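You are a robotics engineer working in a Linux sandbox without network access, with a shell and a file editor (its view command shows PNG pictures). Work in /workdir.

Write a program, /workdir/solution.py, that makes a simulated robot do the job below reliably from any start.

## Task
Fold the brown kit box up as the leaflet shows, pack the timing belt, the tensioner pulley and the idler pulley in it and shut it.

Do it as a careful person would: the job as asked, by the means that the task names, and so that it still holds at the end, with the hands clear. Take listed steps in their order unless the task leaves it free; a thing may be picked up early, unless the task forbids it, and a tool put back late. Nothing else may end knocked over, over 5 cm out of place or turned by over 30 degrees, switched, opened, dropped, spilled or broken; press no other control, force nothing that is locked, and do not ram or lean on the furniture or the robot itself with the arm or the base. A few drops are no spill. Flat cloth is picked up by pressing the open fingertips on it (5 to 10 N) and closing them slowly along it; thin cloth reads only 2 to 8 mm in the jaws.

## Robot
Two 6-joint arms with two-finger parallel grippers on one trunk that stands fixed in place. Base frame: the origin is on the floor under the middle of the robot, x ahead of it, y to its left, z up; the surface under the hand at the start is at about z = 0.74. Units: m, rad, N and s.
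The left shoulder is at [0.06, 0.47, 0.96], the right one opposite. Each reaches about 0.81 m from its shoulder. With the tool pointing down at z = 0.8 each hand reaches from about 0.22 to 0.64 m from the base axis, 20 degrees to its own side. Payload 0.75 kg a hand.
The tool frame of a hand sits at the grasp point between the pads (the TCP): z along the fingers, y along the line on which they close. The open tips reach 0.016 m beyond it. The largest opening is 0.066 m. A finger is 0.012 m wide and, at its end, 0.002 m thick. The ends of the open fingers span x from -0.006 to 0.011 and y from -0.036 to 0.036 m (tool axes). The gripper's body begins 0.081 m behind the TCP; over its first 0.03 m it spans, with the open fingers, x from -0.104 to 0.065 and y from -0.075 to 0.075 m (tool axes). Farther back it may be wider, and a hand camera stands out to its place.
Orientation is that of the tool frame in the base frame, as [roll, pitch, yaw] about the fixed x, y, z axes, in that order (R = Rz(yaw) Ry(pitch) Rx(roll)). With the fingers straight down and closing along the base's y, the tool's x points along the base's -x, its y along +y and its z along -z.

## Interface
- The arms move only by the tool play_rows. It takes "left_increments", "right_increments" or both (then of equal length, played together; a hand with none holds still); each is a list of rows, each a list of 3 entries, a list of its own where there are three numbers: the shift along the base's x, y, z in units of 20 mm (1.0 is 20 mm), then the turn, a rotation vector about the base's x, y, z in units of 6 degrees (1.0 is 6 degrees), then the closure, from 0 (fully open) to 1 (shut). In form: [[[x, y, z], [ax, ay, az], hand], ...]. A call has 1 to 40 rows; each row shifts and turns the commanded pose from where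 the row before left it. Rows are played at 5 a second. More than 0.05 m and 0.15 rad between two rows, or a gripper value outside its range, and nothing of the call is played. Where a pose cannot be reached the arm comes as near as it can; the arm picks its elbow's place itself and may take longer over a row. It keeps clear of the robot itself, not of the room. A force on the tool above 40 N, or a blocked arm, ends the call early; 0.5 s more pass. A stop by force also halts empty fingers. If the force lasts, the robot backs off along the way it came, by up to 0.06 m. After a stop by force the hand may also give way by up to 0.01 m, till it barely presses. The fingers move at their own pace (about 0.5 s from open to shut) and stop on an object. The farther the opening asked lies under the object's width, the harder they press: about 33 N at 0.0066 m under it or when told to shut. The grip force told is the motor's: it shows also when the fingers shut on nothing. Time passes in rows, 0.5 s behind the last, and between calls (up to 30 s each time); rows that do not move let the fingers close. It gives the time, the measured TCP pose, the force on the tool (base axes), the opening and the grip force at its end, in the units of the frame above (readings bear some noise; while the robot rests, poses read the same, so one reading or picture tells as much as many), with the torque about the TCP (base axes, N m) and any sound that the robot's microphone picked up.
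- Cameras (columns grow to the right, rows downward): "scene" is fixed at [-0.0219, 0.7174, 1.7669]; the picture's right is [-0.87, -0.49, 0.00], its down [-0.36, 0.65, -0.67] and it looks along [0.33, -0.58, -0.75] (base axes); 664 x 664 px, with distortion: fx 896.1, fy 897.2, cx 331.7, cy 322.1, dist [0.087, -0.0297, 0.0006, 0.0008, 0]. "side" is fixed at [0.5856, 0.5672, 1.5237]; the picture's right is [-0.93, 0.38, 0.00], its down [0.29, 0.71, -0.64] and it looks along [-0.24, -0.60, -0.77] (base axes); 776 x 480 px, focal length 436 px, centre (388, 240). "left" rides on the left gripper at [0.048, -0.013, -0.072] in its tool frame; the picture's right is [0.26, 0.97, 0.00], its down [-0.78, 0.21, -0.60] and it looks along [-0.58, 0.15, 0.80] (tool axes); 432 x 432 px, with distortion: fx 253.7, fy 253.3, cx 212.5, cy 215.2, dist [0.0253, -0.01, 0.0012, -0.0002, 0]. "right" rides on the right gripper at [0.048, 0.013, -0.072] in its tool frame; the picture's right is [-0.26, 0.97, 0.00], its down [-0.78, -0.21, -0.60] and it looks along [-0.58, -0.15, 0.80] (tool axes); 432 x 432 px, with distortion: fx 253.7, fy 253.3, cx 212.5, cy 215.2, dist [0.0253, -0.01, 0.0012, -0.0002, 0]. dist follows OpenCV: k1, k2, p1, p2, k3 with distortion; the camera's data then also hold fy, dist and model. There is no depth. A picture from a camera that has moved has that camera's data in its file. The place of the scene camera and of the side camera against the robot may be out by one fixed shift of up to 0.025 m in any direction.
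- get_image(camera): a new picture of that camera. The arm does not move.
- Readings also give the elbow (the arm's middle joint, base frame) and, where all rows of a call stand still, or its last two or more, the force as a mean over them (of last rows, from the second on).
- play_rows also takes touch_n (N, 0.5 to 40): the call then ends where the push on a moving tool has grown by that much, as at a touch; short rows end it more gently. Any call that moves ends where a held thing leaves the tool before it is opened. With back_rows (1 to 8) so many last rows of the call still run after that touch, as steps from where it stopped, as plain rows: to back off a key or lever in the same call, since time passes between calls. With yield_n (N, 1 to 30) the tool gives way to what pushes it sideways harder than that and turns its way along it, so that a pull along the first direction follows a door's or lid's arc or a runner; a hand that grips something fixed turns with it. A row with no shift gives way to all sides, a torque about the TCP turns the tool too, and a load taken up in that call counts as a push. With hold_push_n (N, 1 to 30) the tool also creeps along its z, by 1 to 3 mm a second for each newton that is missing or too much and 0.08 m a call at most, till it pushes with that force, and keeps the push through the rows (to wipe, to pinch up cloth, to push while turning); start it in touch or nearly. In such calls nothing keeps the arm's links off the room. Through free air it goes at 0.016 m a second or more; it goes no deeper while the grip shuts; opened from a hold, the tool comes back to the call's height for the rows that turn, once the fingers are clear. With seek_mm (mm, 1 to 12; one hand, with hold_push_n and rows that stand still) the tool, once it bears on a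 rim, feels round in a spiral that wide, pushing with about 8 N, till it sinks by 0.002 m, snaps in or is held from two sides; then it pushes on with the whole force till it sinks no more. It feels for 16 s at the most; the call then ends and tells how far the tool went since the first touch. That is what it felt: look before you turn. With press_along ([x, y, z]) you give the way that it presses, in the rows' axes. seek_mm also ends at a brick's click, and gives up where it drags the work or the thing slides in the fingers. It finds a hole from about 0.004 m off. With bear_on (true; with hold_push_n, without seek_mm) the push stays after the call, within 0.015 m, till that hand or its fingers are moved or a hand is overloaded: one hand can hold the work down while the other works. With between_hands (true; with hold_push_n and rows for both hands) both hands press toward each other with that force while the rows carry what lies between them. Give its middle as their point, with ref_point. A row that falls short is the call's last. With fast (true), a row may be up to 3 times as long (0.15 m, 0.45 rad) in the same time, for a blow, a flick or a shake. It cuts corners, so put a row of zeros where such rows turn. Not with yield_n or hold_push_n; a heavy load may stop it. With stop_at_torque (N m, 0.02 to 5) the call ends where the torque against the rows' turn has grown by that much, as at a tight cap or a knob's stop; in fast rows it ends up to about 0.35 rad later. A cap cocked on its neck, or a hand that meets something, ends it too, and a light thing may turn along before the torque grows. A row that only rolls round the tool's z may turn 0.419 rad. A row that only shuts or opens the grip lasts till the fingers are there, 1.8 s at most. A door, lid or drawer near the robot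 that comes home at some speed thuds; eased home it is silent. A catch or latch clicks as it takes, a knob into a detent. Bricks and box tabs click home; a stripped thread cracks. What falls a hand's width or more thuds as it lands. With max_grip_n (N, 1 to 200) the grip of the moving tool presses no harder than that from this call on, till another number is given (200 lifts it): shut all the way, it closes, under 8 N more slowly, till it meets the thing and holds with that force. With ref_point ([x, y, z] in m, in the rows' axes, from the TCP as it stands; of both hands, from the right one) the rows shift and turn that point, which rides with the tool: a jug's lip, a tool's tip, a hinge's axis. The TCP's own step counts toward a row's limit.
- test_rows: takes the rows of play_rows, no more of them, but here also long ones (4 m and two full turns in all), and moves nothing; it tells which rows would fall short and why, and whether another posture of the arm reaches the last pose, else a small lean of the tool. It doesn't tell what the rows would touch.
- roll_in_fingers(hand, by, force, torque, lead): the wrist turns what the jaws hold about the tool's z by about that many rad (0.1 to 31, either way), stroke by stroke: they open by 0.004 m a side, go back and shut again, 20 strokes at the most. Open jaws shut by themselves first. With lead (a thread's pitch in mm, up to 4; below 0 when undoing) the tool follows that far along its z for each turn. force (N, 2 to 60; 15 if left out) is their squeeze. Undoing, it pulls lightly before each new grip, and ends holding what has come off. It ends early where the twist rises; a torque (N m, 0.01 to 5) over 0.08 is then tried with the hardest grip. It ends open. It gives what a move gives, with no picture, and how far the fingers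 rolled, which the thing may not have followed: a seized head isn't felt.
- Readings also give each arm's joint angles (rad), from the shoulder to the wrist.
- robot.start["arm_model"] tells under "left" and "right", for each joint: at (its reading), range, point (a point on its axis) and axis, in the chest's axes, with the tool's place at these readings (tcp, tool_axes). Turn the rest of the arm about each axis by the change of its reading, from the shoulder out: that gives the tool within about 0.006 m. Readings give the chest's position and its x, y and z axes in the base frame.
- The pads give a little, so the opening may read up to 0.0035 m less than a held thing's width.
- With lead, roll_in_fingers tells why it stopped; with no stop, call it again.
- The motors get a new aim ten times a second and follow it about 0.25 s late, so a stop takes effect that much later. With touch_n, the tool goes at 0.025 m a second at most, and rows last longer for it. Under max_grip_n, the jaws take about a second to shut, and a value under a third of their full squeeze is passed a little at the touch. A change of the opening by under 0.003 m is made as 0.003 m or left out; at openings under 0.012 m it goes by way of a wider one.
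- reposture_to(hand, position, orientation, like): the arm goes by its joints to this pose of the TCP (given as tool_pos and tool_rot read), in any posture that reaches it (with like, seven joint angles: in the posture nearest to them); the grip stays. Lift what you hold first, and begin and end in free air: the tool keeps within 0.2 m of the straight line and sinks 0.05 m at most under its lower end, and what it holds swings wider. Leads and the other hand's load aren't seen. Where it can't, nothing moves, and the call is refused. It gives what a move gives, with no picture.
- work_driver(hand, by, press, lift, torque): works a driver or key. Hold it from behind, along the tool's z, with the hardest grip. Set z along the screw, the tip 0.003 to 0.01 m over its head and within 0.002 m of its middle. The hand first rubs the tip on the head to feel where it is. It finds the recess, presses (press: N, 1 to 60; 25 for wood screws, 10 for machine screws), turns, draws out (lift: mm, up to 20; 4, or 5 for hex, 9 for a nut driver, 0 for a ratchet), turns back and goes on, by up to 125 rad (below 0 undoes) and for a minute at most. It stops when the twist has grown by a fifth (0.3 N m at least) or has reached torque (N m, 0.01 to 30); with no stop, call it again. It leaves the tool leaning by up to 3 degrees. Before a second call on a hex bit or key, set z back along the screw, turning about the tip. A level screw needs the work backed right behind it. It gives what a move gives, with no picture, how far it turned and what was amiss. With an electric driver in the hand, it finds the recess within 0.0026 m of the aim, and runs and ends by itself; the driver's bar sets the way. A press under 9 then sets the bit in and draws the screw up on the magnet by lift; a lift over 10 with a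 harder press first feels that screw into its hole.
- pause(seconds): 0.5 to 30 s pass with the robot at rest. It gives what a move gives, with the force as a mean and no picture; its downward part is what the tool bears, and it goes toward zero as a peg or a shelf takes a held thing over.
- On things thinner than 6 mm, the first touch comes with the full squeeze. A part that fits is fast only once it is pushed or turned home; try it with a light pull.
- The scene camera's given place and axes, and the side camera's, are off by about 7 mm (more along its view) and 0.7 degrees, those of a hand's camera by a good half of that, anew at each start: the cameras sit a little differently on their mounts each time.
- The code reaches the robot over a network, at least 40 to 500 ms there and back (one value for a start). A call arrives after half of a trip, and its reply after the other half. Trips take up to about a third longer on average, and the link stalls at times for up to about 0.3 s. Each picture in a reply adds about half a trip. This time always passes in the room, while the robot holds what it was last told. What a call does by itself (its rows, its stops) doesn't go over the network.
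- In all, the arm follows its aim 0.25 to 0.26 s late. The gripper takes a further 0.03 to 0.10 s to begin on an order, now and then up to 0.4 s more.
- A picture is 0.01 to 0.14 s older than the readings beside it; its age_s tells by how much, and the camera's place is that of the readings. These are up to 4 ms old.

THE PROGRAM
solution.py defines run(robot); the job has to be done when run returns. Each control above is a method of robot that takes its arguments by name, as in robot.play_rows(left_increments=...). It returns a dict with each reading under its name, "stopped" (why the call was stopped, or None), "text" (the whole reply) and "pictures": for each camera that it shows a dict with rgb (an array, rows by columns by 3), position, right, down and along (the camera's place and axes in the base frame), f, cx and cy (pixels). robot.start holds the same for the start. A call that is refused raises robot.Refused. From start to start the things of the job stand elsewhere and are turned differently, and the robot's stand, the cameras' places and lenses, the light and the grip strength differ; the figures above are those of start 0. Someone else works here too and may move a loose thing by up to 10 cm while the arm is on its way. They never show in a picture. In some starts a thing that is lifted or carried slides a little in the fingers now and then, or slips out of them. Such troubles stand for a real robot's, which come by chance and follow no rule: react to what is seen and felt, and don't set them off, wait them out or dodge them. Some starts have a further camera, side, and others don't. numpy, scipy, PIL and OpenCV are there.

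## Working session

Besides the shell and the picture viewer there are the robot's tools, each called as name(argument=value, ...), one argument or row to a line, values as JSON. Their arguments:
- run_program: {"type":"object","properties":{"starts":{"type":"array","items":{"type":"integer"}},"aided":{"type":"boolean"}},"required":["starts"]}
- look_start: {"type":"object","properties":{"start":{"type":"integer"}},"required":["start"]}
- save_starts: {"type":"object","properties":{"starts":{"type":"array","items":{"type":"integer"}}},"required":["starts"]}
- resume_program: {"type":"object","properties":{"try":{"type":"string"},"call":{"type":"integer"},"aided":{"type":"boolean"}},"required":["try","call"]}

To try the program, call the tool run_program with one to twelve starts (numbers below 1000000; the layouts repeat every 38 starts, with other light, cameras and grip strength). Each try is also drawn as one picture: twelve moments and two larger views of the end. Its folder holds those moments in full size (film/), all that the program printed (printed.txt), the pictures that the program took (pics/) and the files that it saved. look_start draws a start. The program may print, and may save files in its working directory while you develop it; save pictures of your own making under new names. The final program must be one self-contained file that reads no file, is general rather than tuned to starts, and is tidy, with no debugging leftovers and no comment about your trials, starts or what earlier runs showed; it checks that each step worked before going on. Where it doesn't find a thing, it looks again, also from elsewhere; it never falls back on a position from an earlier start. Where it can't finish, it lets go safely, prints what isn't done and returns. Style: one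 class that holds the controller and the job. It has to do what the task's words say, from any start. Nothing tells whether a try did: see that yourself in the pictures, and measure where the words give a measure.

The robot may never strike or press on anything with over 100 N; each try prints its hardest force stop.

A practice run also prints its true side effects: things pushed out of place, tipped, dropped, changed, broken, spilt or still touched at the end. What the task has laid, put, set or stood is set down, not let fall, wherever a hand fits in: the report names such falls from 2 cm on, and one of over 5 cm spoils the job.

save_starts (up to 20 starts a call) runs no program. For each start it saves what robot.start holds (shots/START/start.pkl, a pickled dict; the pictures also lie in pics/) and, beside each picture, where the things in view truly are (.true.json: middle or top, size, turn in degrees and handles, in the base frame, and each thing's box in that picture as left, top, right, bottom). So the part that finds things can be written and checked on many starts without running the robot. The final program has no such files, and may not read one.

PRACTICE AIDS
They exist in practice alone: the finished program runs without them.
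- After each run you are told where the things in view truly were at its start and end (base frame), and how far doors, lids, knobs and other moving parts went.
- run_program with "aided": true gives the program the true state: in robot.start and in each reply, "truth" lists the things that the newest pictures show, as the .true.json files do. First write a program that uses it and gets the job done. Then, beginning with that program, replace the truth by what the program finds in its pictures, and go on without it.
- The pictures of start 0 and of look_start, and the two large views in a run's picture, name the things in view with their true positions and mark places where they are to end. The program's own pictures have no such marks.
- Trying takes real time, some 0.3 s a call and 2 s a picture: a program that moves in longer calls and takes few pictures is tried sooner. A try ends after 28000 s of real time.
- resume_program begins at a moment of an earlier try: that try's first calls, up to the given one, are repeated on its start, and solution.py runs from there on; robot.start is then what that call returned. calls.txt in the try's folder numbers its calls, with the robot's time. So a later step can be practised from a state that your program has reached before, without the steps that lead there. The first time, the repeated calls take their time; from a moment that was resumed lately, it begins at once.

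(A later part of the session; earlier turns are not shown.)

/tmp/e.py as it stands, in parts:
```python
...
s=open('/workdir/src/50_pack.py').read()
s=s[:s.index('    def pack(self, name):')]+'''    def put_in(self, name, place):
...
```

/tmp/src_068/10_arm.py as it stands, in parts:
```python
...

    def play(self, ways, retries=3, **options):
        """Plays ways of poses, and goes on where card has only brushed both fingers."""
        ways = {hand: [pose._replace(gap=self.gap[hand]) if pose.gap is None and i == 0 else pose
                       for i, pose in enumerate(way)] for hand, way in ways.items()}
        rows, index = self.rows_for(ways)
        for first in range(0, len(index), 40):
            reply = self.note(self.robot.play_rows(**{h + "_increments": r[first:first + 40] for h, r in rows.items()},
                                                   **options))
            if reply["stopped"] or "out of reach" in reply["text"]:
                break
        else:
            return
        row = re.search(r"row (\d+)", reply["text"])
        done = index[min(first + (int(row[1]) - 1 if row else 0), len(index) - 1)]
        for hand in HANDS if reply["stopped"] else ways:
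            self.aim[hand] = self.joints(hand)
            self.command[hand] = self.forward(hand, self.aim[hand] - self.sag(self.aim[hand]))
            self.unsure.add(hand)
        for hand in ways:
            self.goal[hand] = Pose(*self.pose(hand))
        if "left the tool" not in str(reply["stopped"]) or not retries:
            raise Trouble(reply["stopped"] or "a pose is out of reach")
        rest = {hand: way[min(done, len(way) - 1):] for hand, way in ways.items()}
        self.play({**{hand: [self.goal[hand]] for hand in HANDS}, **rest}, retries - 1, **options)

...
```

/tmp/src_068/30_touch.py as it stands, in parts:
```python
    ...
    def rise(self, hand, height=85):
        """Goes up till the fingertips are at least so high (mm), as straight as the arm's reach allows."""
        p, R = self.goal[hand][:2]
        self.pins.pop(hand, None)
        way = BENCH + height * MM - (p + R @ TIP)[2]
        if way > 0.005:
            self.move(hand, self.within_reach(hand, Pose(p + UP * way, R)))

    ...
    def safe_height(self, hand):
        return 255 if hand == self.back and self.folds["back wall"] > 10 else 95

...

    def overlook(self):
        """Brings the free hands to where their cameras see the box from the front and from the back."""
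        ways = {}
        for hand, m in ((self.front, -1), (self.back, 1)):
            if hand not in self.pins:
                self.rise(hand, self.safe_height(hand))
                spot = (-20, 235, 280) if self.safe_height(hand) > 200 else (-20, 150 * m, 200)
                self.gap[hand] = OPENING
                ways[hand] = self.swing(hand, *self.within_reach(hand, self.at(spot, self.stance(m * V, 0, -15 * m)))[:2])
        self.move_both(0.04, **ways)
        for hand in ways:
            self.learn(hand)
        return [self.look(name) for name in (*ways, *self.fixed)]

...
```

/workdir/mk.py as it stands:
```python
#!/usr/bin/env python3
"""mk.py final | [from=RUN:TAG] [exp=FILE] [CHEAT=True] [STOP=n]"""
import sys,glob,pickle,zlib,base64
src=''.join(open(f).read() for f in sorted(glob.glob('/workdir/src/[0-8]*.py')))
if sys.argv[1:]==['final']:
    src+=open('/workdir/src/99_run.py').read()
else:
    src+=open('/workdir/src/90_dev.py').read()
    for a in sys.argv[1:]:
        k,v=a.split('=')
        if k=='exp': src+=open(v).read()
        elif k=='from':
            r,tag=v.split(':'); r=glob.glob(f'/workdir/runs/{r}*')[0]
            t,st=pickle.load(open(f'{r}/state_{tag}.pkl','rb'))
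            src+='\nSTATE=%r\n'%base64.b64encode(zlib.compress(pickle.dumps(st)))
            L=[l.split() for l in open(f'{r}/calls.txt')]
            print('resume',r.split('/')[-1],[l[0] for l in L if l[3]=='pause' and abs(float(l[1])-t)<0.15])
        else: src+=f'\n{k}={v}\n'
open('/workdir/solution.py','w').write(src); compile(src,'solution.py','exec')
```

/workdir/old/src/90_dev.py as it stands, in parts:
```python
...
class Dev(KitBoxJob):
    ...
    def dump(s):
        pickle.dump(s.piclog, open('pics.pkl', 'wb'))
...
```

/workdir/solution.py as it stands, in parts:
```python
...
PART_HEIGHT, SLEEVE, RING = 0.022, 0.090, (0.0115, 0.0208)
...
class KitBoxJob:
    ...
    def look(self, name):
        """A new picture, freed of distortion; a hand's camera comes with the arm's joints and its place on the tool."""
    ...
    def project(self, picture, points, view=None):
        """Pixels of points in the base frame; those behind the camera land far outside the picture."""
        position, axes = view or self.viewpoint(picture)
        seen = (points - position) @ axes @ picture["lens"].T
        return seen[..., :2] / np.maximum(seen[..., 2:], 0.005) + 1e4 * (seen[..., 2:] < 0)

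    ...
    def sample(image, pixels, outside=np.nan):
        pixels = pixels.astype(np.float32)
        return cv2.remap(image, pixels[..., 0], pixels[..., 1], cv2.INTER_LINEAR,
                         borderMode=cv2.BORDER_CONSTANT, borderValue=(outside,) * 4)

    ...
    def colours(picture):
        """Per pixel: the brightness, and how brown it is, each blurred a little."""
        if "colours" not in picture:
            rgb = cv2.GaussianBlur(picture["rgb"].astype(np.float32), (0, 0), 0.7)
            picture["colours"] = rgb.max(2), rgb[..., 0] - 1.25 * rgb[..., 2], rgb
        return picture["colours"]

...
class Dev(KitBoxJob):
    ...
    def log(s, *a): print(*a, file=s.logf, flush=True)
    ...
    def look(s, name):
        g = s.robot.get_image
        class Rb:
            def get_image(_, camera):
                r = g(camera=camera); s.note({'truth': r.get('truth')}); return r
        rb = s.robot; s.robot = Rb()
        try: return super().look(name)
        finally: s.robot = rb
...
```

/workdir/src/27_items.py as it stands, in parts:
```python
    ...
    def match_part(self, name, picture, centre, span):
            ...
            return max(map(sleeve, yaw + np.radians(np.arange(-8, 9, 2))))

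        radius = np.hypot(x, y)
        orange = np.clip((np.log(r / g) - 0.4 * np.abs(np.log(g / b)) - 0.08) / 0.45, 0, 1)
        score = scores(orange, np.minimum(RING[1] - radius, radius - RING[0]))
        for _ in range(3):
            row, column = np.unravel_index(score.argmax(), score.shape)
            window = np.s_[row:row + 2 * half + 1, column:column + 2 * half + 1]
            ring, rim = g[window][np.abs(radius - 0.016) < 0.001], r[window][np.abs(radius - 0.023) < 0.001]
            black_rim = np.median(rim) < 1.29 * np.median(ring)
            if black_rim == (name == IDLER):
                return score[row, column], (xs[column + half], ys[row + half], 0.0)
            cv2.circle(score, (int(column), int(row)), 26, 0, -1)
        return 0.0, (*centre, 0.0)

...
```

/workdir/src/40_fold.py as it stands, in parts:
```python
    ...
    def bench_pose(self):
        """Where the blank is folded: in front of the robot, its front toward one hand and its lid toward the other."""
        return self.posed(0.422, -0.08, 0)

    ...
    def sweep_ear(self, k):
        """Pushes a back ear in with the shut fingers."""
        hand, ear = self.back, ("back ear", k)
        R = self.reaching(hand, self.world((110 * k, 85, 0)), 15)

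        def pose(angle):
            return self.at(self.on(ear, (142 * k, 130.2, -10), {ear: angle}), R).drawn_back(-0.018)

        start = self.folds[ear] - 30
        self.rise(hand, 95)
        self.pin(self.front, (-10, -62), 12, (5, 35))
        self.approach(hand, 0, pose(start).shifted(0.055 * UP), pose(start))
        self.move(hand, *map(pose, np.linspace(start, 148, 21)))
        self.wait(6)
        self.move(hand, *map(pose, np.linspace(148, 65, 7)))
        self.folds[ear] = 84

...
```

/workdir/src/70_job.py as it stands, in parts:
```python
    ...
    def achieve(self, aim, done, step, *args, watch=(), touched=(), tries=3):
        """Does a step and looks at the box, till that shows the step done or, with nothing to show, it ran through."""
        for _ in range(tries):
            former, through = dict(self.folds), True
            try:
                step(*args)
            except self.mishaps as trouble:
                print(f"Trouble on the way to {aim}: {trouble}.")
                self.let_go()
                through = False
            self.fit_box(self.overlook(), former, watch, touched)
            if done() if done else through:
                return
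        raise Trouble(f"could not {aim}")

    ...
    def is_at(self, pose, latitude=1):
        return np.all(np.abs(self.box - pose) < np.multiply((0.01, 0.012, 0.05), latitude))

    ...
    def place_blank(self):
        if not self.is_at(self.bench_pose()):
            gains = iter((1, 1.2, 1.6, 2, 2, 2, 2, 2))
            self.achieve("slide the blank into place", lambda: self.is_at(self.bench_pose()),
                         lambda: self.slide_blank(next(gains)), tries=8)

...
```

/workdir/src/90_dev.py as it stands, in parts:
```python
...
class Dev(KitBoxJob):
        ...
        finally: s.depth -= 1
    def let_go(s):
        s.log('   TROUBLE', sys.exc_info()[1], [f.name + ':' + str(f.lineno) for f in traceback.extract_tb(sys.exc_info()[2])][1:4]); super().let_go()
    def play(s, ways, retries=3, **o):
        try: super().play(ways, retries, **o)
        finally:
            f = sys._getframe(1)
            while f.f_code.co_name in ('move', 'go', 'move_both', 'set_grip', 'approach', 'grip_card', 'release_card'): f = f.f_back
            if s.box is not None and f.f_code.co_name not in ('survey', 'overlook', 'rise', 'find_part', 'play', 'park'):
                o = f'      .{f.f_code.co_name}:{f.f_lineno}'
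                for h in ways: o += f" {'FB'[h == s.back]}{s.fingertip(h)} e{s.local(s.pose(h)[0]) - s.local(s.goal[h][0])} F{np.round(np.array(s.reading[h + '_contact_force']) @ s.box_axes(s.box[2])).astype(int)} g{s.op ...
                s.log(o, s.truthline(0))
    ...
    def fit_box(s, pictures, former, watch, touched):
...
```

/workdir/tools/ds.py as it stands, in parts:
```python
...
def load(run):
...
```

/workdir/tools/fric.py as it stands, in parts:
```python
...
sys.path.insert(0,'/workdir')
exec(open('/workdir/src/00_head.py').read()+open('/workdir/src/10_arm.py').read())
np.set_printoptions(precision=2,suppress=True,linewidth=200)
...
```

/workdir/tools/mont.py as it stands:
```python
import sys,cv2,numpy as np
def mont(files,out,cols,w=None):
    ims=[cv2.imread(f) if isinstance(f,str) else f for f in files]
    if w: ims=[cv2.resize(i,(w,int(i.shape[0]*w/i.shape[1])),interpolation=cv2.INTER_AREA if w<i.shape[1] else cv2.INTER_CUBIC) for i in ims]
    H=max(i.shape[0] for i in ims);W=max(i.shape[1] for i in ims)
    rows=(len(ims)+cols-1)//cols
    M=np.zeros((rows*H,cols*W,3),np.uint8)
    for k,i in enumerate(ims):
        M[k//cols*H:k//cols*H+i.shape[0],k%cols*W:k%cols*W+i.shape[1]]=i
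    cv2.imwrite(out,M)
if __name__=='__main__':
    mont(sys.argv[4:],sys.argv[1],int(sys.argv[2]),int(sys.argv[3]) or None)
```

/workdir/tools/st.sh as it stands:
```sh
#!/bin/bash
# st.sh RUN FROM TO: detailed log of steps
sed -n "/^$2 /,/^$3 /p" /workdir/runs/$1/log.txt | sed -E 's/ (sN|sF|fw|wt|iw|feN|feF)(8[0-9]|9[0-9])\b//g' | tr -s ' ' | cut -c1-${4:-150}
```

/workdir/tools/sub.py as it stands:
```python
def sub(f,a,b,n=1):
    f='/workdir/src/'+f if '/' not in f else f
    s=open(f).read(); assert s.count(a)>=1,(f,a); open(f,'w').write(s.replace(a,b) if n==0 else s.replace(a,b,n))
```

View /workdir/v/a.png

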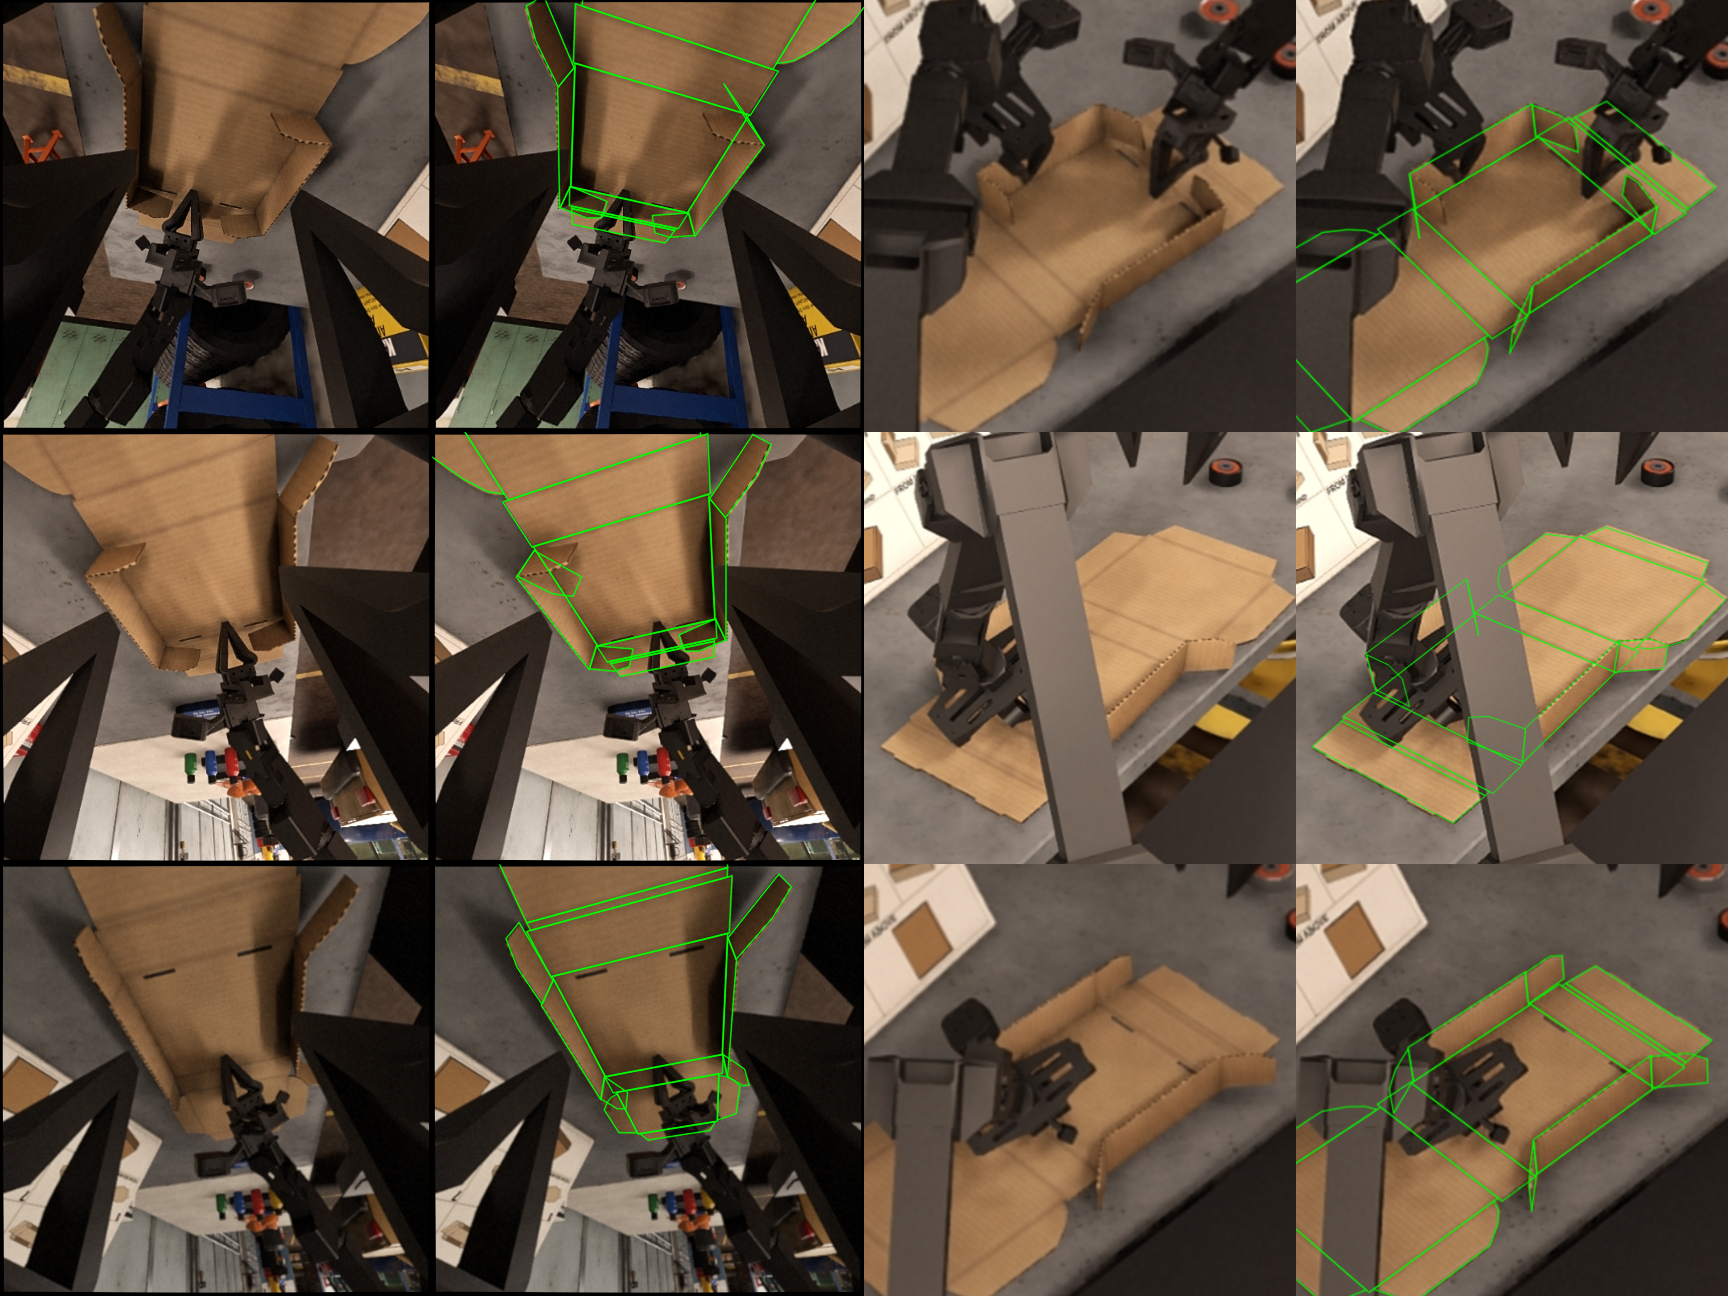

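```bash
cd /workdir && tools/st.sh 075_start593 2 3 170 | grep -v '^ *\.' ; tools/st.sh 075_start564 2 3 170 | grep -v '^ *\.'; tools/st.sh 075_start555 18 22 170 | grep -B3 -A3 "left the tool" | head -40
```

```text
2 clear_bench t=74
 match timing belt left 0.94 [468.5 375. 18. ] [-7. 0.3]
 match tensioner pulley right 0.86 [ 530. -322.5 0. ] [ 2.5 -1.2]
 match idler pulley right 0.42 [ 551. -646.5 0. ] [ -96.5 -367.2]
 match idler pulley scene 0.96 [ 648.5 -279. 0. ] [1. 0.3]
 match timing belt left 0.98 [468.5 373.5 18. ] [-7. -1.2]
 match timing belt left 0.98 [468.5 373.5 18. ] [-7. -1.2]
 match tensioner pulley right 0.88 [ 530. -321. 0.] [2.5 0.3]
 match tensioner pulley right 0.88 [ 528.5 -321. 0. ] [1. 0.3]
 match idler pulley right 0.95 [ 648.5 -279. 0. ] [1. 0.3]
 match idler pulley right 0.57 [ 687.5 -240. 0. ] [-1. -4.7]
 TROUBLE the idler pulley is no longer where it was ['clear_bench:1395', 'set_aside:1387', 'transfer:1319']
 seen [0 0 0] [0 0
 match timing belt left 0.90 [459.5 412.5 0. ] [-8. -0.2]
 match tensioner pulley right 0.88 [ 518. -408. 0.] [2.5 0.3]
 match idler pulley right 0.40 [ 551. -645. 0.] [-148.5 -420.7]
 match idler pulley scene 0.95 [ 701. -222. 0.] [1.5 2.3]
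 match idler pulley right 0.95 [ 699.5 -222. 0. ] [-0. 2.3]
 match idler pulley right 0.00 [ 738.5 -261. 0. ] [ 39. -36.7]
 TROUBLE the idler pulley is no longer where it was ['clear_bench:1395', 'set_aside:1387', 'transfer:1319']
 seen [0 0 0] [0 0
 match timing belt left 0.89 [459.5 412.5 0. ] [-8. -0.2]
 match tensioner pulley right 0.89 [ 518. -408. 0.] [2.5 0.3]
 match idler pulley right 0.46 [ 381.5 -594. 0. ] [-318. -369.7]
 match idler pulley scene 0.95 [ 701. -222. 0.] [1.5 2.3]
 match idler pulley right 0.94 [ 699.5 -222. 0. ] [-0. 2.3]
 match idler pulley right 0.89 [ 699.5 -222. 0. ] [-0. 2.3]
 seen [0 0 0] [0 0
3 <lambda> t=217
2 clear_bench t=82
 match timing belt left 0.97 [393.5 420. -44. ] [-6.3 -1.7]
 match tensioner pulley right 0.00 [ 500. -270. 0.] [-200.8 -65.7]
 match tensioner pulley scene 0.00 [ 500. -270. 0.] [-200.8 -65.7]
 match tensioner pulley right 0.76 [ 704. -199.5 0. ] [3.2 4.8]
 match idler pulley right 0.95 [ 428. -327. 0.] [2.2 0.3]
 match timing belt left 0.98 [393.5 421.5 -44. ] [-6.3 -0.2]
 match timing belt left 0.59 [404. 382.5 -54. ] [-13.8 17.8]
 TROUBLE the timing belt is no longer where it was ['clear_bench:1395', 'set_aside:1387', 'transfer:1319']
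 seen [0 0 0] [-1 1
 match timing belt left 0.97 [423.5 330. -44. ] [-5.3 0.3]
 match tensioner pulley right 0.00 [ 500. -270. 0.] [-200.8 -65.7]
 match tensioner pulley scene 0.24 [660.5 37.5 0. ] [-40.3 241.8]
 match tensioner pulley right 0.76 [ 704. -199.5 0. ] [3.2 4.8]
 match idler pulley right 0.96 [ 428. -327. 0.] [2.2 0.3]
 match timing belt left 0.99 [423.5 330. -44. ] [-5.3 0.3]
 match timing belt left 0.98 [423.5 330. -44. ] [-5.3 0.3]
 match tensioner pulley right 0.87 [ 701. -201. 0.] [0.2 3.3]
 match tensioner pulley right 0.86 [ 702.5 -201. 0. ] [1.7 3.3]
 match idler pulley right 0.95 [ 429.5 -327. 0. ] [3.7 0.3]
 match idler pulley right 0.93 [ 429.5 -327. 0. ] [3.7 0.3]
 seen [0 0 0] [0 1
3 <lambda> t=212
 .carry_box:1075 F[ -0.7 -91.5 19.4] e[-0.6 -3.1 -0.6] F[-5 -5 26] g8.5 | box [ 0 -1] -1 bw38 beN86 beF89
 .pinch_wing:1155 B[ 96.6 255. 150.4] e[ 1. -0.8 0.5] F[ 0 -1 2] g65.8 | box [ 0 -1] -1 bw39 lid5 beF89 wF80
 .pinch_wing:1156 B[ 76.7 217.4 137. ] e[ 0.1 0.4 -0.3] F[0 0 3] g65.8 | box [ 0 -1] -1 bw39 lid5 beF89 wF80
 >> stopped in row 14 (left hand): the held thing left the tool; the commanded pose is now the measured one
 >> stopped in row 3 (left hand): the held thing left the tool; the commanded pose is now the measured one
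 >> stopped in row 3 (left hand): the held thing left the tool; the commanded pose is now the measured one
 >> stopped in row 3 (left hand): the held thing left the tool; the commanded pose is now the measured one
 .pinch_wing:1157 B[ 46.8 226.7 131. ] e[0. 0. 0.] F[-1 0 0] g18.4 | box [-5 2] 2 bw39 lid6 wN80 wF156
 TROUBLE stopped in row 3 (left hand): the held thing left the tool; the commanded pose is now the measured one ['attempt:1449', 'pinch_wing:1157', 'move:318']
 .let_go:812 B[ 46.4 230.3 127.4] e[-0.4 3.7 -3.5] F[ 5 -3 -2] g33.8 | box [-5 2] 2 bw35 lid6 wN80 wF131
 .let_go:813 B[ 73.5 263.4 151.7] e[-0.9 3.1 -3.9] F[-1 -1 -2] g65.8 | box [-3 4] 1 bw35 lid6 beF89 wF88
 .let_go:812 F[ 1.2 -89.8 16.7] e[ 1.6 -1.3 -1.3] F[-3 -2 2] g24.8 | box [-3 4] 1 bw35 lid6 beF89 wF88
--
 .carry_box:1075 F[ -0.9 -90.6 18.5] e[-0.8 -2.2 -1.6] F[ -7 -12 26] g8.6 | box [-3 0] -1 beN86 wN80 beF89
 .pinch_wing:1155 B[-99.6 252.6 152. ] e[-3.8 -0.4 -0.9] F[-2 0 2] g65.8 | box [-3 1] -1 bw38 lid6 wN80 beF89
 .pinch_wing:1156 B[-76.8 214.3 139.3] e[-0.1 -0.2 -0.3] F[-3 1 2] g65.8 | box [-3 1] -1 bw39 lid6 beN86 wN80
 >> stopped in row 11 (left hand): the held thing left the tool; the commanded pose is now the measured one
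 >> stopped in row 4 (left hand): the held thing left the tool; the commanded pose is now the measured one
 >> stopped in row 3 (left hand): the held thing left the tool; the commanded pose is now the measured one
 >> stopped in row 7 (left hand): the held thing left the tool; the commanded pose is now the measured one
 .pinch_wing:1157 B[-42.6 217.5 133.4] e[0. 0. 0.] F[0 1 1] g18.0 | box [1 2] -2 bw41 lid6 wN159 wF87
 TROUBLE stopped in row 7 (left hand): the held thing left the tool; the commanded pose is now the measured one ['attempt:1449', 'pinch_wing:1157', 'move:318']
 .let_go:812 B[-41.2 219.3 131.3] e[ 1.5 1.7 -1.9] F[-4 1 1] g33.3 | box [2 2] -3 bw38 lid6 wN131 wF87
 .let_go:813 B[-68.1 250. 156.6] e[ 2.5 -0.1 -2.3] F[ 4 -1 -3] g66.0 | box [-1 3] -2 bw37 lid6 wN90 beF89
 .let_go:812 F[ 0.5 -88.6 15.8] e[ 0.7 -0.4 -1.6] F[-3 -5 1] g24.6 | box [-1 3] -2 bw38 lid6 wN90 beF89
```

```bash
cd /workdir && grep -n "get_image" runs/075_start593/calls.txt | sed -n 20,52p | awk '{print $1,$2,$4,$5}' | tr '\n' ';'; ls runs/075_start593/pics/*right.png | sed -n 8,24p | xargs -n1 basename | tr '\n' ' '
```

```text
44:44 84.7 get_image ;45:45 85.0 get_image ;47:47 88.2 get_image ;49:49 90.1 get_image ;60:60 106.6 get_image ;62:62 108.5 get_image ;73:73 123.7 get_image ;75:75 125.6 get_image ;85:85 142.4 get_image ;86:86 142.7 get_image ;87:87 143.0 get_image ;89:89 147.3 get_image ;91:91 152.3 get_image ;93:93 153.7 get_image ;94:94 154.0 get_image ;96:96 158.8 get_image ;98:98 161.0 get_image ;107:107 176.1 get_image ;108:108 176.4 get_image ;109:109 176.7 get_image ;111:111 181.2 get_image ;113:113 186.2 get_image ;115:115 187.6 get_image ;116:116 187.9 get_image ;118:118 192.7 get_image ;120:120 194.9 get_image ;132:132 214.6 get_image ;133:133 214.9 get_image ;134:134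 215.2 get_image ;142:142 235.6 get_image ;143:143 235.9 get_image ;144:144 236.2 get_image ;148:148 245.9 get_image ;045_right.png 054_right.png 056_right.png 075_right.png 078_right.png 091_right.png 093_right.png 106_right.png 113_right.png 115_right.png 118_right.png 120_right.png 131_right.png 137_right.png 140_right.png 143_right.png 145_right.png 
```

```bash
cd /workdir && ls runs/075_start593/pics/*right.png | sed -n 8,24p > /tmp/l.txt; python3 tools/mont.py v/a.png 6 280 $(cat /tmp/l.txt | head -12)
```

```text
(no output)
```

View /workdir/v/a.png

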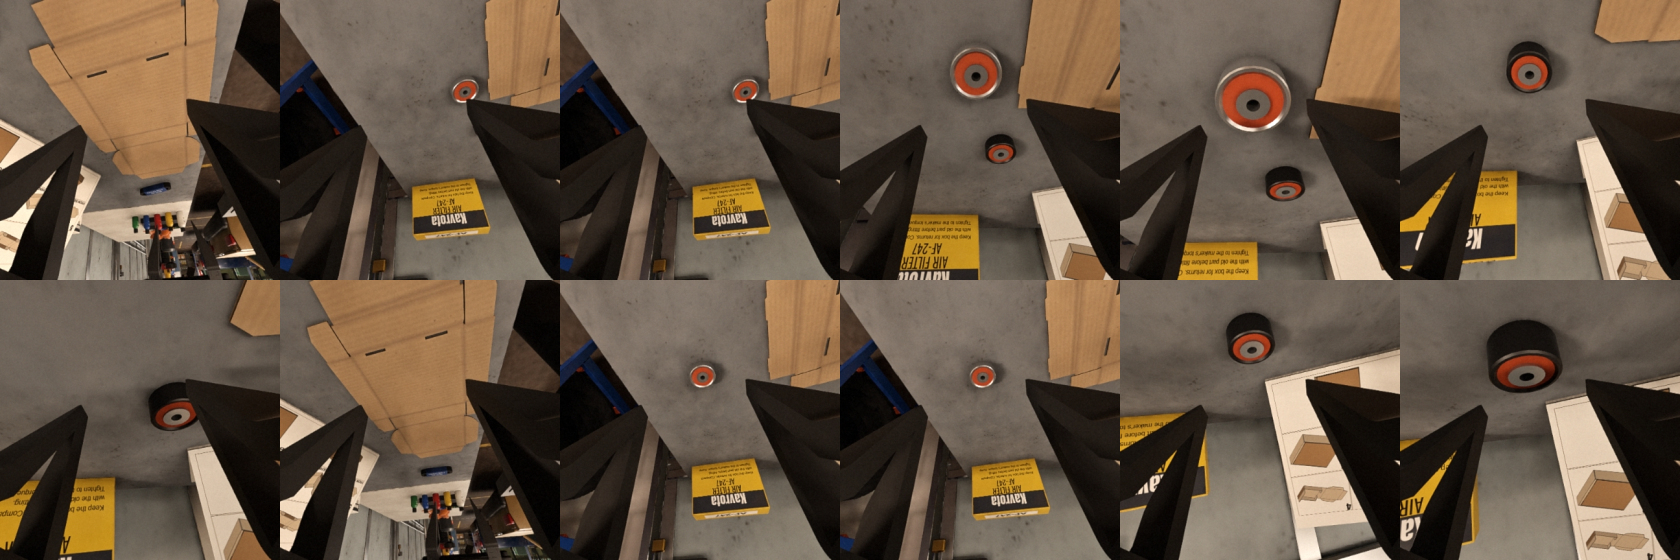

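```bash
cd /workdir && cat > /tmp/rim.py <<'EOF'
import sys,json,glob,numpy as np,cv2,os,pickle
sys.path.insert(0,'/workdir'); sys.path.insert(0,'/workdir/tools')
import solution as S
from multiprocessing import Pool
class R:
    Refused=Exception
    def __init__(s): s.start={'pictures':{'scene':0}}
    def get_image(s,camera): return {'pictures':{camera:s.p}}
def one(run):
    cv2.setNumThreads(1); r_=R(); s=S.KitBoxJob(r_); out=[]
    for f in sorted(glob.glob(run+'/pics/*_right.png'))+sorted(glob.glob(run+'/pics/*_scene.png'))[:6:2]+sorted(glob.glob(run+'/pics/*_side.png'))[:6:2]:
        j=json.load(open(f[:-4]+'.json')); j['rgb']=cv2.imread(f)[...,::-1].copy(); r_.p=j; p=s.look('scene')
        cell,half=0.0015,42
        xs,ys=(c+cell*np.arange(-int(sp/cell)-half,int(sp/cell)+half+1) for c,sp in zip((0.52,-0.25),(0.24,0.3)))
        plane=np.stack([*np.meshgrid(xs,ys),np.full((len(ys),len(xs)),S.BENCH+S.PART_HEIGHT)],-1)
        r,g,b=(s.sample(s.colours(p)[2],s.project(p,plane),0)+10).transpose(2,0,1)
        x,y=np.meshgrid(*[cell*np.arange(-half,half+1)]*2); radius=np.hypot(x,y)
        tint=np.clip((np.log(r/g)-0.4*np.abs(np.log(g/b))-0.08)/0.45,0,1); depth=np.minimum(S.RING[1]-radius,radius-S.RING[0])
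        shape,near=np.clip(0.5+depth/cell,0,1).astype(np.float32),(depth>-0.011).astype(np.float32); shape=(shape-shape.sum()/near.sum())*near
        total,sq=(cv2.matchTemplate(t,near,cv2.TM_CCORR) for t in (tint,tint**2)); spread=np.maximum(sq-total**2/near.sum(),0.012*near.sum())
        score=cv2.matchTemplate(tint,shape,cv2.TM_CCORR)/np.sqrt(spread*(shape**2).sum())
        for _ in range(2):
            row,col=np.unravel_index(score.argmax(),score.shape)
            if score[row,col]<0.68: break
            w=np.s_[row:row+2*half+1,col:col+2*half+1]; d=np.linalg.norm(plane[row+half,col+half]-p['position'])
            out.append(dict(f=f,score=score[row,col],d=d,rgb=np.dstack([r[w],g[w],b[w]]).astype(np.float32)[half-24:half+25,half-24:half+25]))
            cv2.circle(score,(int(col),int(row)),26,0,-1)
    return out
with Pool(2) as p: L=sum(p.map(one,sorted(glob.glob('/workdir/runs/068_*')+glob.glob('/workdir/runs/07[35]_*'))),[])
pickle.dump(L,open('/tmp/rim.pkl','wb')); print(len(L))
EOF
time OMP_NUM_THREADS=1 OPENBLAS_NUM_THREADS=1 python3 /tmp/rim.py
cat > /tmp/rim2.py <<'EOF'
import pickle,numpy as np,cv2
L=pickle.load(open('/tmp/rim.pkl','rb')); x,y=np.meshgrid(*[0.0015*np.arange(-24,25)]*2); rad=np.hypot(x,y)
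for e in L:
    r,g,b=e['rgb'].transpose(2,0,1); e['q']=np.median(r[np.abs(rad-0.023)<0.001])/np.median(g[np.abs(rad-0.016)<0.001])
for cam in ('right','scene','side'):
    q=np.array([e['q'] for e in L if cam in e['f'][-10:]]); print(cam,np.histogram(q,np.r_[0,np.arange(0.6,2.05,0.1),9])[0])
print(np.r_[0,np.arange(0.6,2.05,0.1)].round(1))
B=sorted([e for e in L if 1.05<e['q']<1.55],key=lambda e:e['q']); print(len(B)); B=B[::max(1,len(B)//60+1)]
T=[]
for e in B:
    im=cv2.resize(np.clip(e['rgb'][...,::-1]-10,0,255).astype(np.uint8),(120,120),interpolation=cv2.INTER_CUBIC); cv2.putText(im,f"{e['q']:.2f} {e['d']:.2f}",(2,12),0,0.42,(0,255,0),1); T.append(im)
T+=[np.zeros_like(T[0])]*(-len(T)%12); cv2.imwrite('/workdir/v/a.png',np.vstack([np.hstack(T[i:i+12]) for i in range(0,len(T),12)]))
EOF
python3 /tmp/rim2.py
```

```text
1145
right [ 84 115 109  75  18  18   6   2   3   8  49  75  69  60  49 151]
scene [ 0 17  9 22 15  9  0  0  3  0  2 11 15 31 15 11]
side [ 0  7  7 10  8  2  0  1  2  2  5  6 15 12  5 12]
[0.  0.6 0.7 0.8 0.9 1.  1.1 1.2 1.3 1.4 1.5 1.6 1.7 1.8 1.9 2. ]
59
real	0m33.780s
user	0m55.632s
sys	0m3.594s
```

View /workdir/v/a.png

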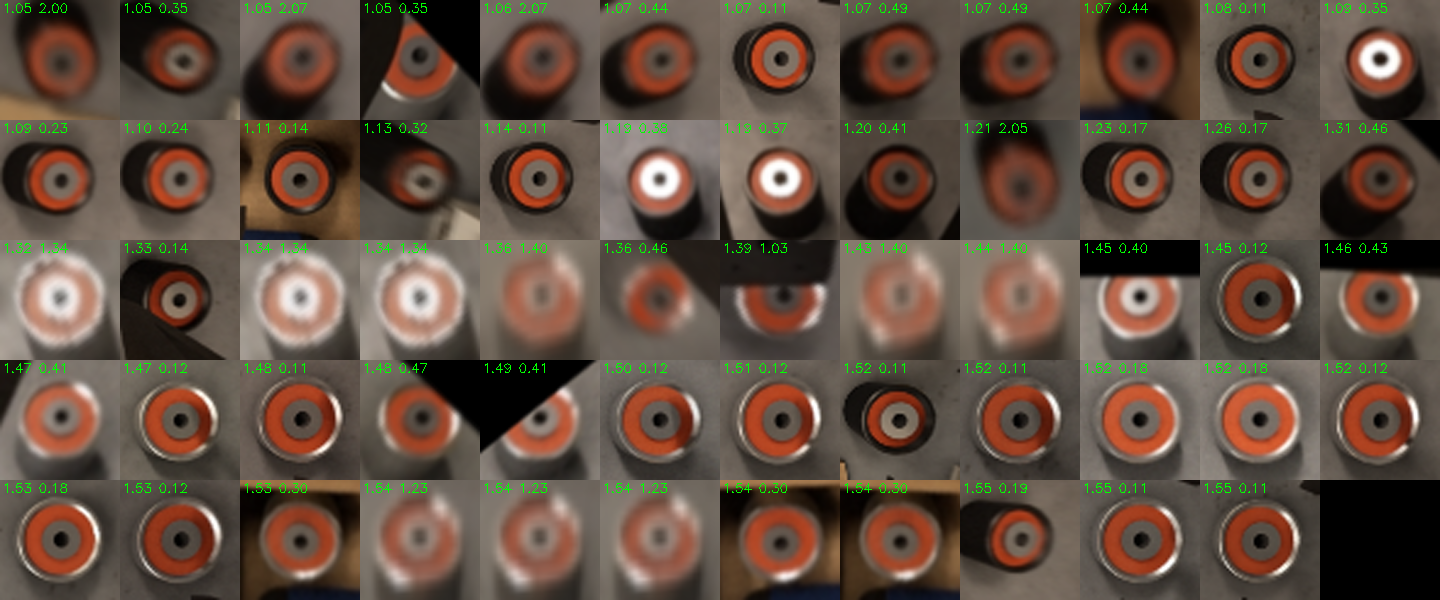

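```bash
cd /workdir && cat > /tmp/rim3.py <<'EOF'
import pickle,numpy as np,cv2,sys
L=pickle.load(open('/tmp/rim.pkl','rb')); x,y=np.meshgrid(*[0.0015*np.arange(-24,25)]*2); rad=np.hypot(x,y)
def feat(e,r0,w,pc,a):
    r,g,b=e['rgb'].transpose(2,0,1); m=np.abs(rad-0.016)<0.001
    return np.percentile(r[np.abs(rad-r0)<w],pc)/(np.median(g[m])**(1-a)*np.median(r[m])**a)
q=np.array([feat(e,0.023,0.001,50,0) for e in L]); lab=q>1.29
B=[i for i in np.argsort(q) if 1.05<q[i]<1.55]
for k in (23,25,43,56): lab[B[k]]=False
keep=np.ones(len(L),bool); keep[B[3]]=False; keep[B[29]]=False
res=[]
for r0,w in ((0.022,0.001),(0.023,0.001),(0.023,0.002),(0.0235,0.0015),(0.024,0.001)):
  for pc in (10,20,30,40,50):
    for a in (0,0.3,0.6,1):
        f=np.log([feat(e,r0,w,pc,a) for e in L]); A,T=f[~lab&keep],f[lab&keep]
        ths=np.linspace(f.min(),f.max(),400); err=np.array([(A>t).sum()+(T<t).sum() for t in ths]); t=ths[err==err.min()].mean()
        res.append((err.min(),-(np.percentile(T,2)-np.percentile(A,98)),r0,w,pc,a,np.exp(t)))
for r in sorted(res)[:10]: print(np.round(r,4))
_,_,r0,w,pc,a,t=sorted(res)[0]; f=np.array([feat(e,r0,w,pc,a) for e in L]); I=np.argsort(np.abs(np.log(f/t)))[:48]; I=I[np.argsort(f[I])]
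T=[]
for i in I:
    e=L[i]; im=cv2.resize(np.clip(e['rgb'][...,::-1]-10,0,255).astype(np.uint8),(120,120),interpolation=cv2.INTER_CUBIC); cv2.putText(im,f"{f[i]:.2f} {e['d']:.2f}",(2,12),0,0.42,(0,255,0),1); T.append(im)
cv2.imwrite('/workdir/v/a.png',np.vstack([np.hstack(T[i:i+12]) for i in range(0,len(T),12)]))
EOF
python3 /tmp/rim3.py
```

```text
[ 0.0000e+00 -2.8930e-01  2.2000e-02  1.0000e-03  5.0000e+01  3.0000e-01
  1.1026e+00]
[ 1.0000e+00 -2.7120e-01  2.3000e-02  2.0000e-03  5.0000e+01  3.0000e-01
  1.0968e+00]
[ 1.000e+00 -2.477e-01  2.200e-02  1.000e-03  5.000e+01  6.000e-01
  8.824e-01]
[ 2.0000e+00 -3.1030e-01  2.2000e-02  1.0000e-03  5.0000e+01  0.0000e+00
  1.2875e+00]
[ 2.0000e+00 -2.7680e-01  2.3000e-02  1.0000e-03  5.0000e+01  3.0000e-01
  1.0732e+00]
[ 2.000e+00 -2.614e-01  2.300e-02  2.000e-03  4.000e+01  3.000e-01
  9.396e-01]
[ 2.000e+00 -2.353e-01  2.300e-02  1.000e-03  4.000e+01  6.000e-01
  7.986e-01]
[ 2.000e+00 -2.187e-01  2.300e-02  2.000e-03  5.000e+01  6.000e-01
  8.816e-01]
[ 3.000e+00 -3.065e-01  2.300e-02  1.000e-03  4.000e+01  0.000e+00
  1.182e+00]
[ 3.000e+00 -2.932e-01  2.300e-02  1.000e-03  4.000e+01  3.000e-01
  9.754e-01]
```

View /workdir/v/a.png

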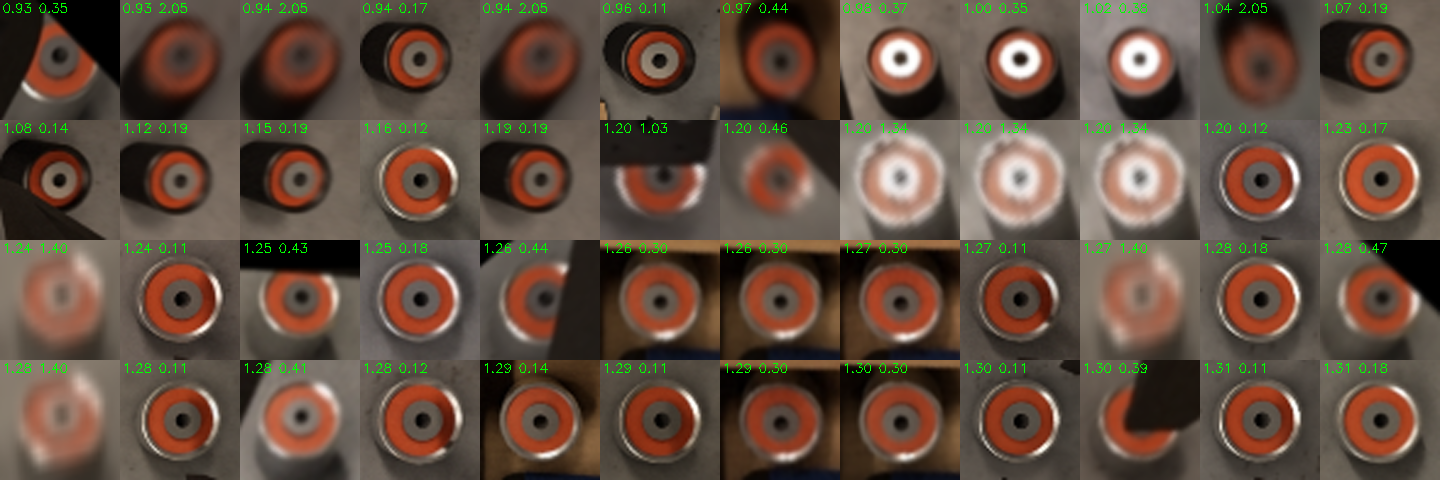

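```bash
cd /workdir && python3 - <<'EOF'
import pickle,numpy as np
L=pickle.load(open('/tmp/rim.pkl','rb')); x,y=np.meshgrid(*[0.0015*np.arange(-24,25)]*2); rad=np.hypot(x,y)
f=np.sort([np.median(e['rgb'][...,0][np.abs(rad-0.022)<0.001])/np.median((e['rgb']@[0.2,0.8,0])[np.abs(rad-0.016)<0.001]) for e in L])
print(f[(f>0.95)&(f<1.27)].round(2))
import sys; sys.path.insert(0,'tools')
from sub import sub
sub('src/27_items.py','''            ring, rim = g[window][np.abs(radius - 0.016) < 0.001], r[window][np.abs(radius - 0.023) < 0.001]
            black_rim = np.median(rim) < 1.29 * np.median(ring)
''','''            ring, rim = (0.2 * r + 0.8 * g)[window][np.abs(radius - 0.016) < 0.001], r[window][np.abs(radius - 0.022) < 0.001]
            black_rim = np.median(rim) < 1.11 * np.median(ring)
''')
sub('src/10_arm.py','def play(self, ways, retries=3, **options):','def play(self, ways, retries=8, **options):')
sub('src/90_dev.py','def play(s, ways, retries=3, **o):','def play(s, ways, retries=8, **o):')
sub('src/40_fold.py','start = self.folds[ear] - 30','start = min(self.folds[ear], -5) - 30')
sub('src/30_touch.py','''    def overlook(self):
        """Brings the free hands to where their cameras see the box from the front and from the back."""
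        ways = {}
        for hand, m in ((self.front, -1), (self.back, 1)):
            if hand not in self.pins:
                self.rise(hand, self.safe_height(hand))
                spot = (-20, 235, 280) if self.safe_height(hand) > 200 else (-20, 150 * m, 200)
''','''    def overlook(self, again=False):
        """Pictures of the box from the front and from the back, by the hands that are free.  In looking again
        both hands take part, from farther out."""
        ways, u = {}, 50 if again else -20
        for hand, m in ((self.front, -1), (self.back, 1)):
            if again or hand not in self.pins:
                self.rise(hand, self.safe_height(hand))
                spot = (u, 235, 280) if self.safe_height(hand) > 200 else (u, 150 * m, 200)
''')
sub('src/70_job.py','''            self.fit_box(self.overlook(), former, watch, touched)
            if done() if done else through:
''','''            expected, pictures = dict(self.folds), self.overlook()
            self.fit_box(pictures, former, watch, touched)
            if watch and not done():
                self.folds = expected
                self.fit_box(pictures[:-len(self.fixed)] + self.overlook(again=True), former, watch, touched)
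            if done() if done else through:
''')
EOF
./mk.py NOSIDE=True STOP=14 from=075_start612:13
```

```text
[0.96 0.96 0.97 0.98 0.99 1.01 1.03 1.05 1.07 1.08 1.12 1.15 1.17 1.19
 1.2  1.22 1.22 1.22 1.23 1.24 1.25 1.25 1.26 1.27]
resume 075_start612 ['226']
```

resume_program(
  try="075_start612",
  call=226,
  aided=true,
)

```text
start 612: the program ran to its end; ended at 621 s after 33 calls; force stops 0; side effects: none; picture: runs/076_start612/film.png
truly, at the start (base frame, m): brown kit box middle [0.396, -0.035, 0.741], turned -1.0 degrees; timing belt middle [0.674, 0.403, 0.751], turned -91.0 degrees; brown kit box inside top [0.396, -0.033, 0.743], turned -1.0 degrees; tensioner pulley middle [0.603, -0.294, 0.751], turned -123.0 degrees; idler pulley middle [0.453, -0.418, 0.751], turned -69.0 degrees; brown kit box inner wall middle [0.393, -0.205, 0.741], turned to 0.0 degrees (shut 90.0, open 0.0); brown kit box wall top middle [0.393, -0.178, 0.741], turned to -0.0 degrees (shut 90.0, open 0.0); brown kit box front wall middle [0.394, -0.151, 0.741], turned to -0.0 degrees (shut 90.0, open 0.0); brown kit box left back ear middle [0.277, 0.082, 0.741], turned to 0.0 degrees (shut 90.0, open 0.0); brown kit box left side middle [0.275, -0.033, 0.741], turned to 0.0 degrees (shut 90.0, open 0.0); brown kit box right front ear middle [0.514, -0.155, 0.741], turned to -0.0 degrees (shut 90.0, open 0.0); brown kit box left front ear middle [0.273, -0.15, 0.741], turned to -0.0 degrees (shut 90.0, open 0.0); brown kit box back wall middle [0.398, 0.081, 0.741], turned to -0.0 degrees (shut 90.0, open 0.0); brown kit box left lid wing middle [0.289, 0.196, 0.741], turned to 0.0 degrees (shut 90.0, open 0.0); brown kit box lid middle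 [0.4, 0.191, 0.741], turned to 0.0 degrees (shut 90.0, open 0.0); brown kit box right side middle [0.516, -0.037, 0.741], turned to 0.0 degrees (shut 90.0, open 0.0)
truly, at the end (base frame, m): brown kit box middle [0.425, -0.074, 0.742], turned -1.0 degrees; timing belt middle [0.575, 0.409, 0.751], turned -1.0 degrees; brown kit box inside top [0.425, -0.072, 0.743], turned -1.0 degrees; tensioner pulley middle [0.569, -0.414, 0.751], turned -141.0 degrees; idler pulley middle [0.453, -0.418, 0.751], turned -69.0 degrees; brown kit box inner wall middle [0.421, -0.239, 0.768], turned to 0.7 degrees (shut 90.0, open 0.0); brown kit box wall top middle [0.421, -0.214, 0.758], turned to 0.6 degrees (shut 90.0, open 0.0); brown kit box left back ear middle [0.358, 0.018, 0.765], turned to 86.5 degrees (shut 90.0, open 0.0); brown kit box left front ear middle [0.355, -0.164, 0.765], turned to 83.1 degrees (shut 90.0, open 0.0); brown kit box front wall middle [0.422, -0.188, 0.749], turned to 19.1 degrees (shut 90.0, open 0.0); brown kit box back wall middle [0.428, 0.042, 0.741], turned to -0.0 degrees (shut 90.0, open 0.0); brown kit box right front ear middle [0.493, -0.169, 0.769], turned to 80.6 degrees (shut 90.0, open 0.0); brown kit box lid middle [0.431, 0.152, 0.741], turned to 0.0 degrees (shut 90.0, open 0.0); brown kit box right back ear middle [0.529, 0.039, 0.765], turned to -5.1 degrees (shut 90.0, open 0.0); brown kit box left lid wing middle [0.32, 0.158, 0.742], turned to 0.0 degrees (shut 90.0, open 0.0); brown kit box left side middle [0.329, -0.072, 0.766], turned to 90.1 degrees (shut 90.0, open 0.0)
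truly, parts that move: brown kit box inner wall turns from 90 (shut) to 0 (open) degrees: 0 at the start, 0 to 9.3 on the way, 0.7 at the end; brown kit box wall top turns from 90 (shut) to 0 (open) degrees: -0 at the start, -0 to 10.5 on the way, 0.6 at the end; brown kit box front wall turns from 90 (shut) to 0 (open) degrees: -0 at the start, -0 to 45.5 on the way, 19.1 at the end; brown kit box left back ear turns from 90 (shut) to 0 (open) degrees: 0 at the start, -53.6 to 146.9 on the way, 86.5 at the end; brown kit box left side turns from 90 (shut) to 0 (open) degrees: 0 at the start, 0 to 155.5 on the way, 90.1 at the end; brown kit box right front ear turns from 90 (shut) to 0 (open) degrees: -0 at the start, -21.3 to 139.3 on the way, 80.6 at the end; brown kit box left front ear turns from 90 (shut) to 0 (open) degrees: -0 at the start, -62.3 to 139.9 on the way, 83.1 at the end; brown kit box back wall turns from 90 (shut) to 0 (open) degrees: -0 at the start, -0.7 to 0.1 on the way, -0 at the end
steps 14
```

```bash
cd /workdir && python3 - <<'EOF'
import sys; sys.path.insert(0,'tools')
from sub import sub
sub('src/90_dev.py','''    def let_go(s):''','''    def place_blank(s):
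        if not s.depth and s.is_at(s.bench_pose()): s.count += 1
        super().place_blank()
    def let_go(s):''')
EOF
./mk.py NOSIDE=True STOP=14 from=075_start612:13
```

```text
resume 075_start612 ['226']
```

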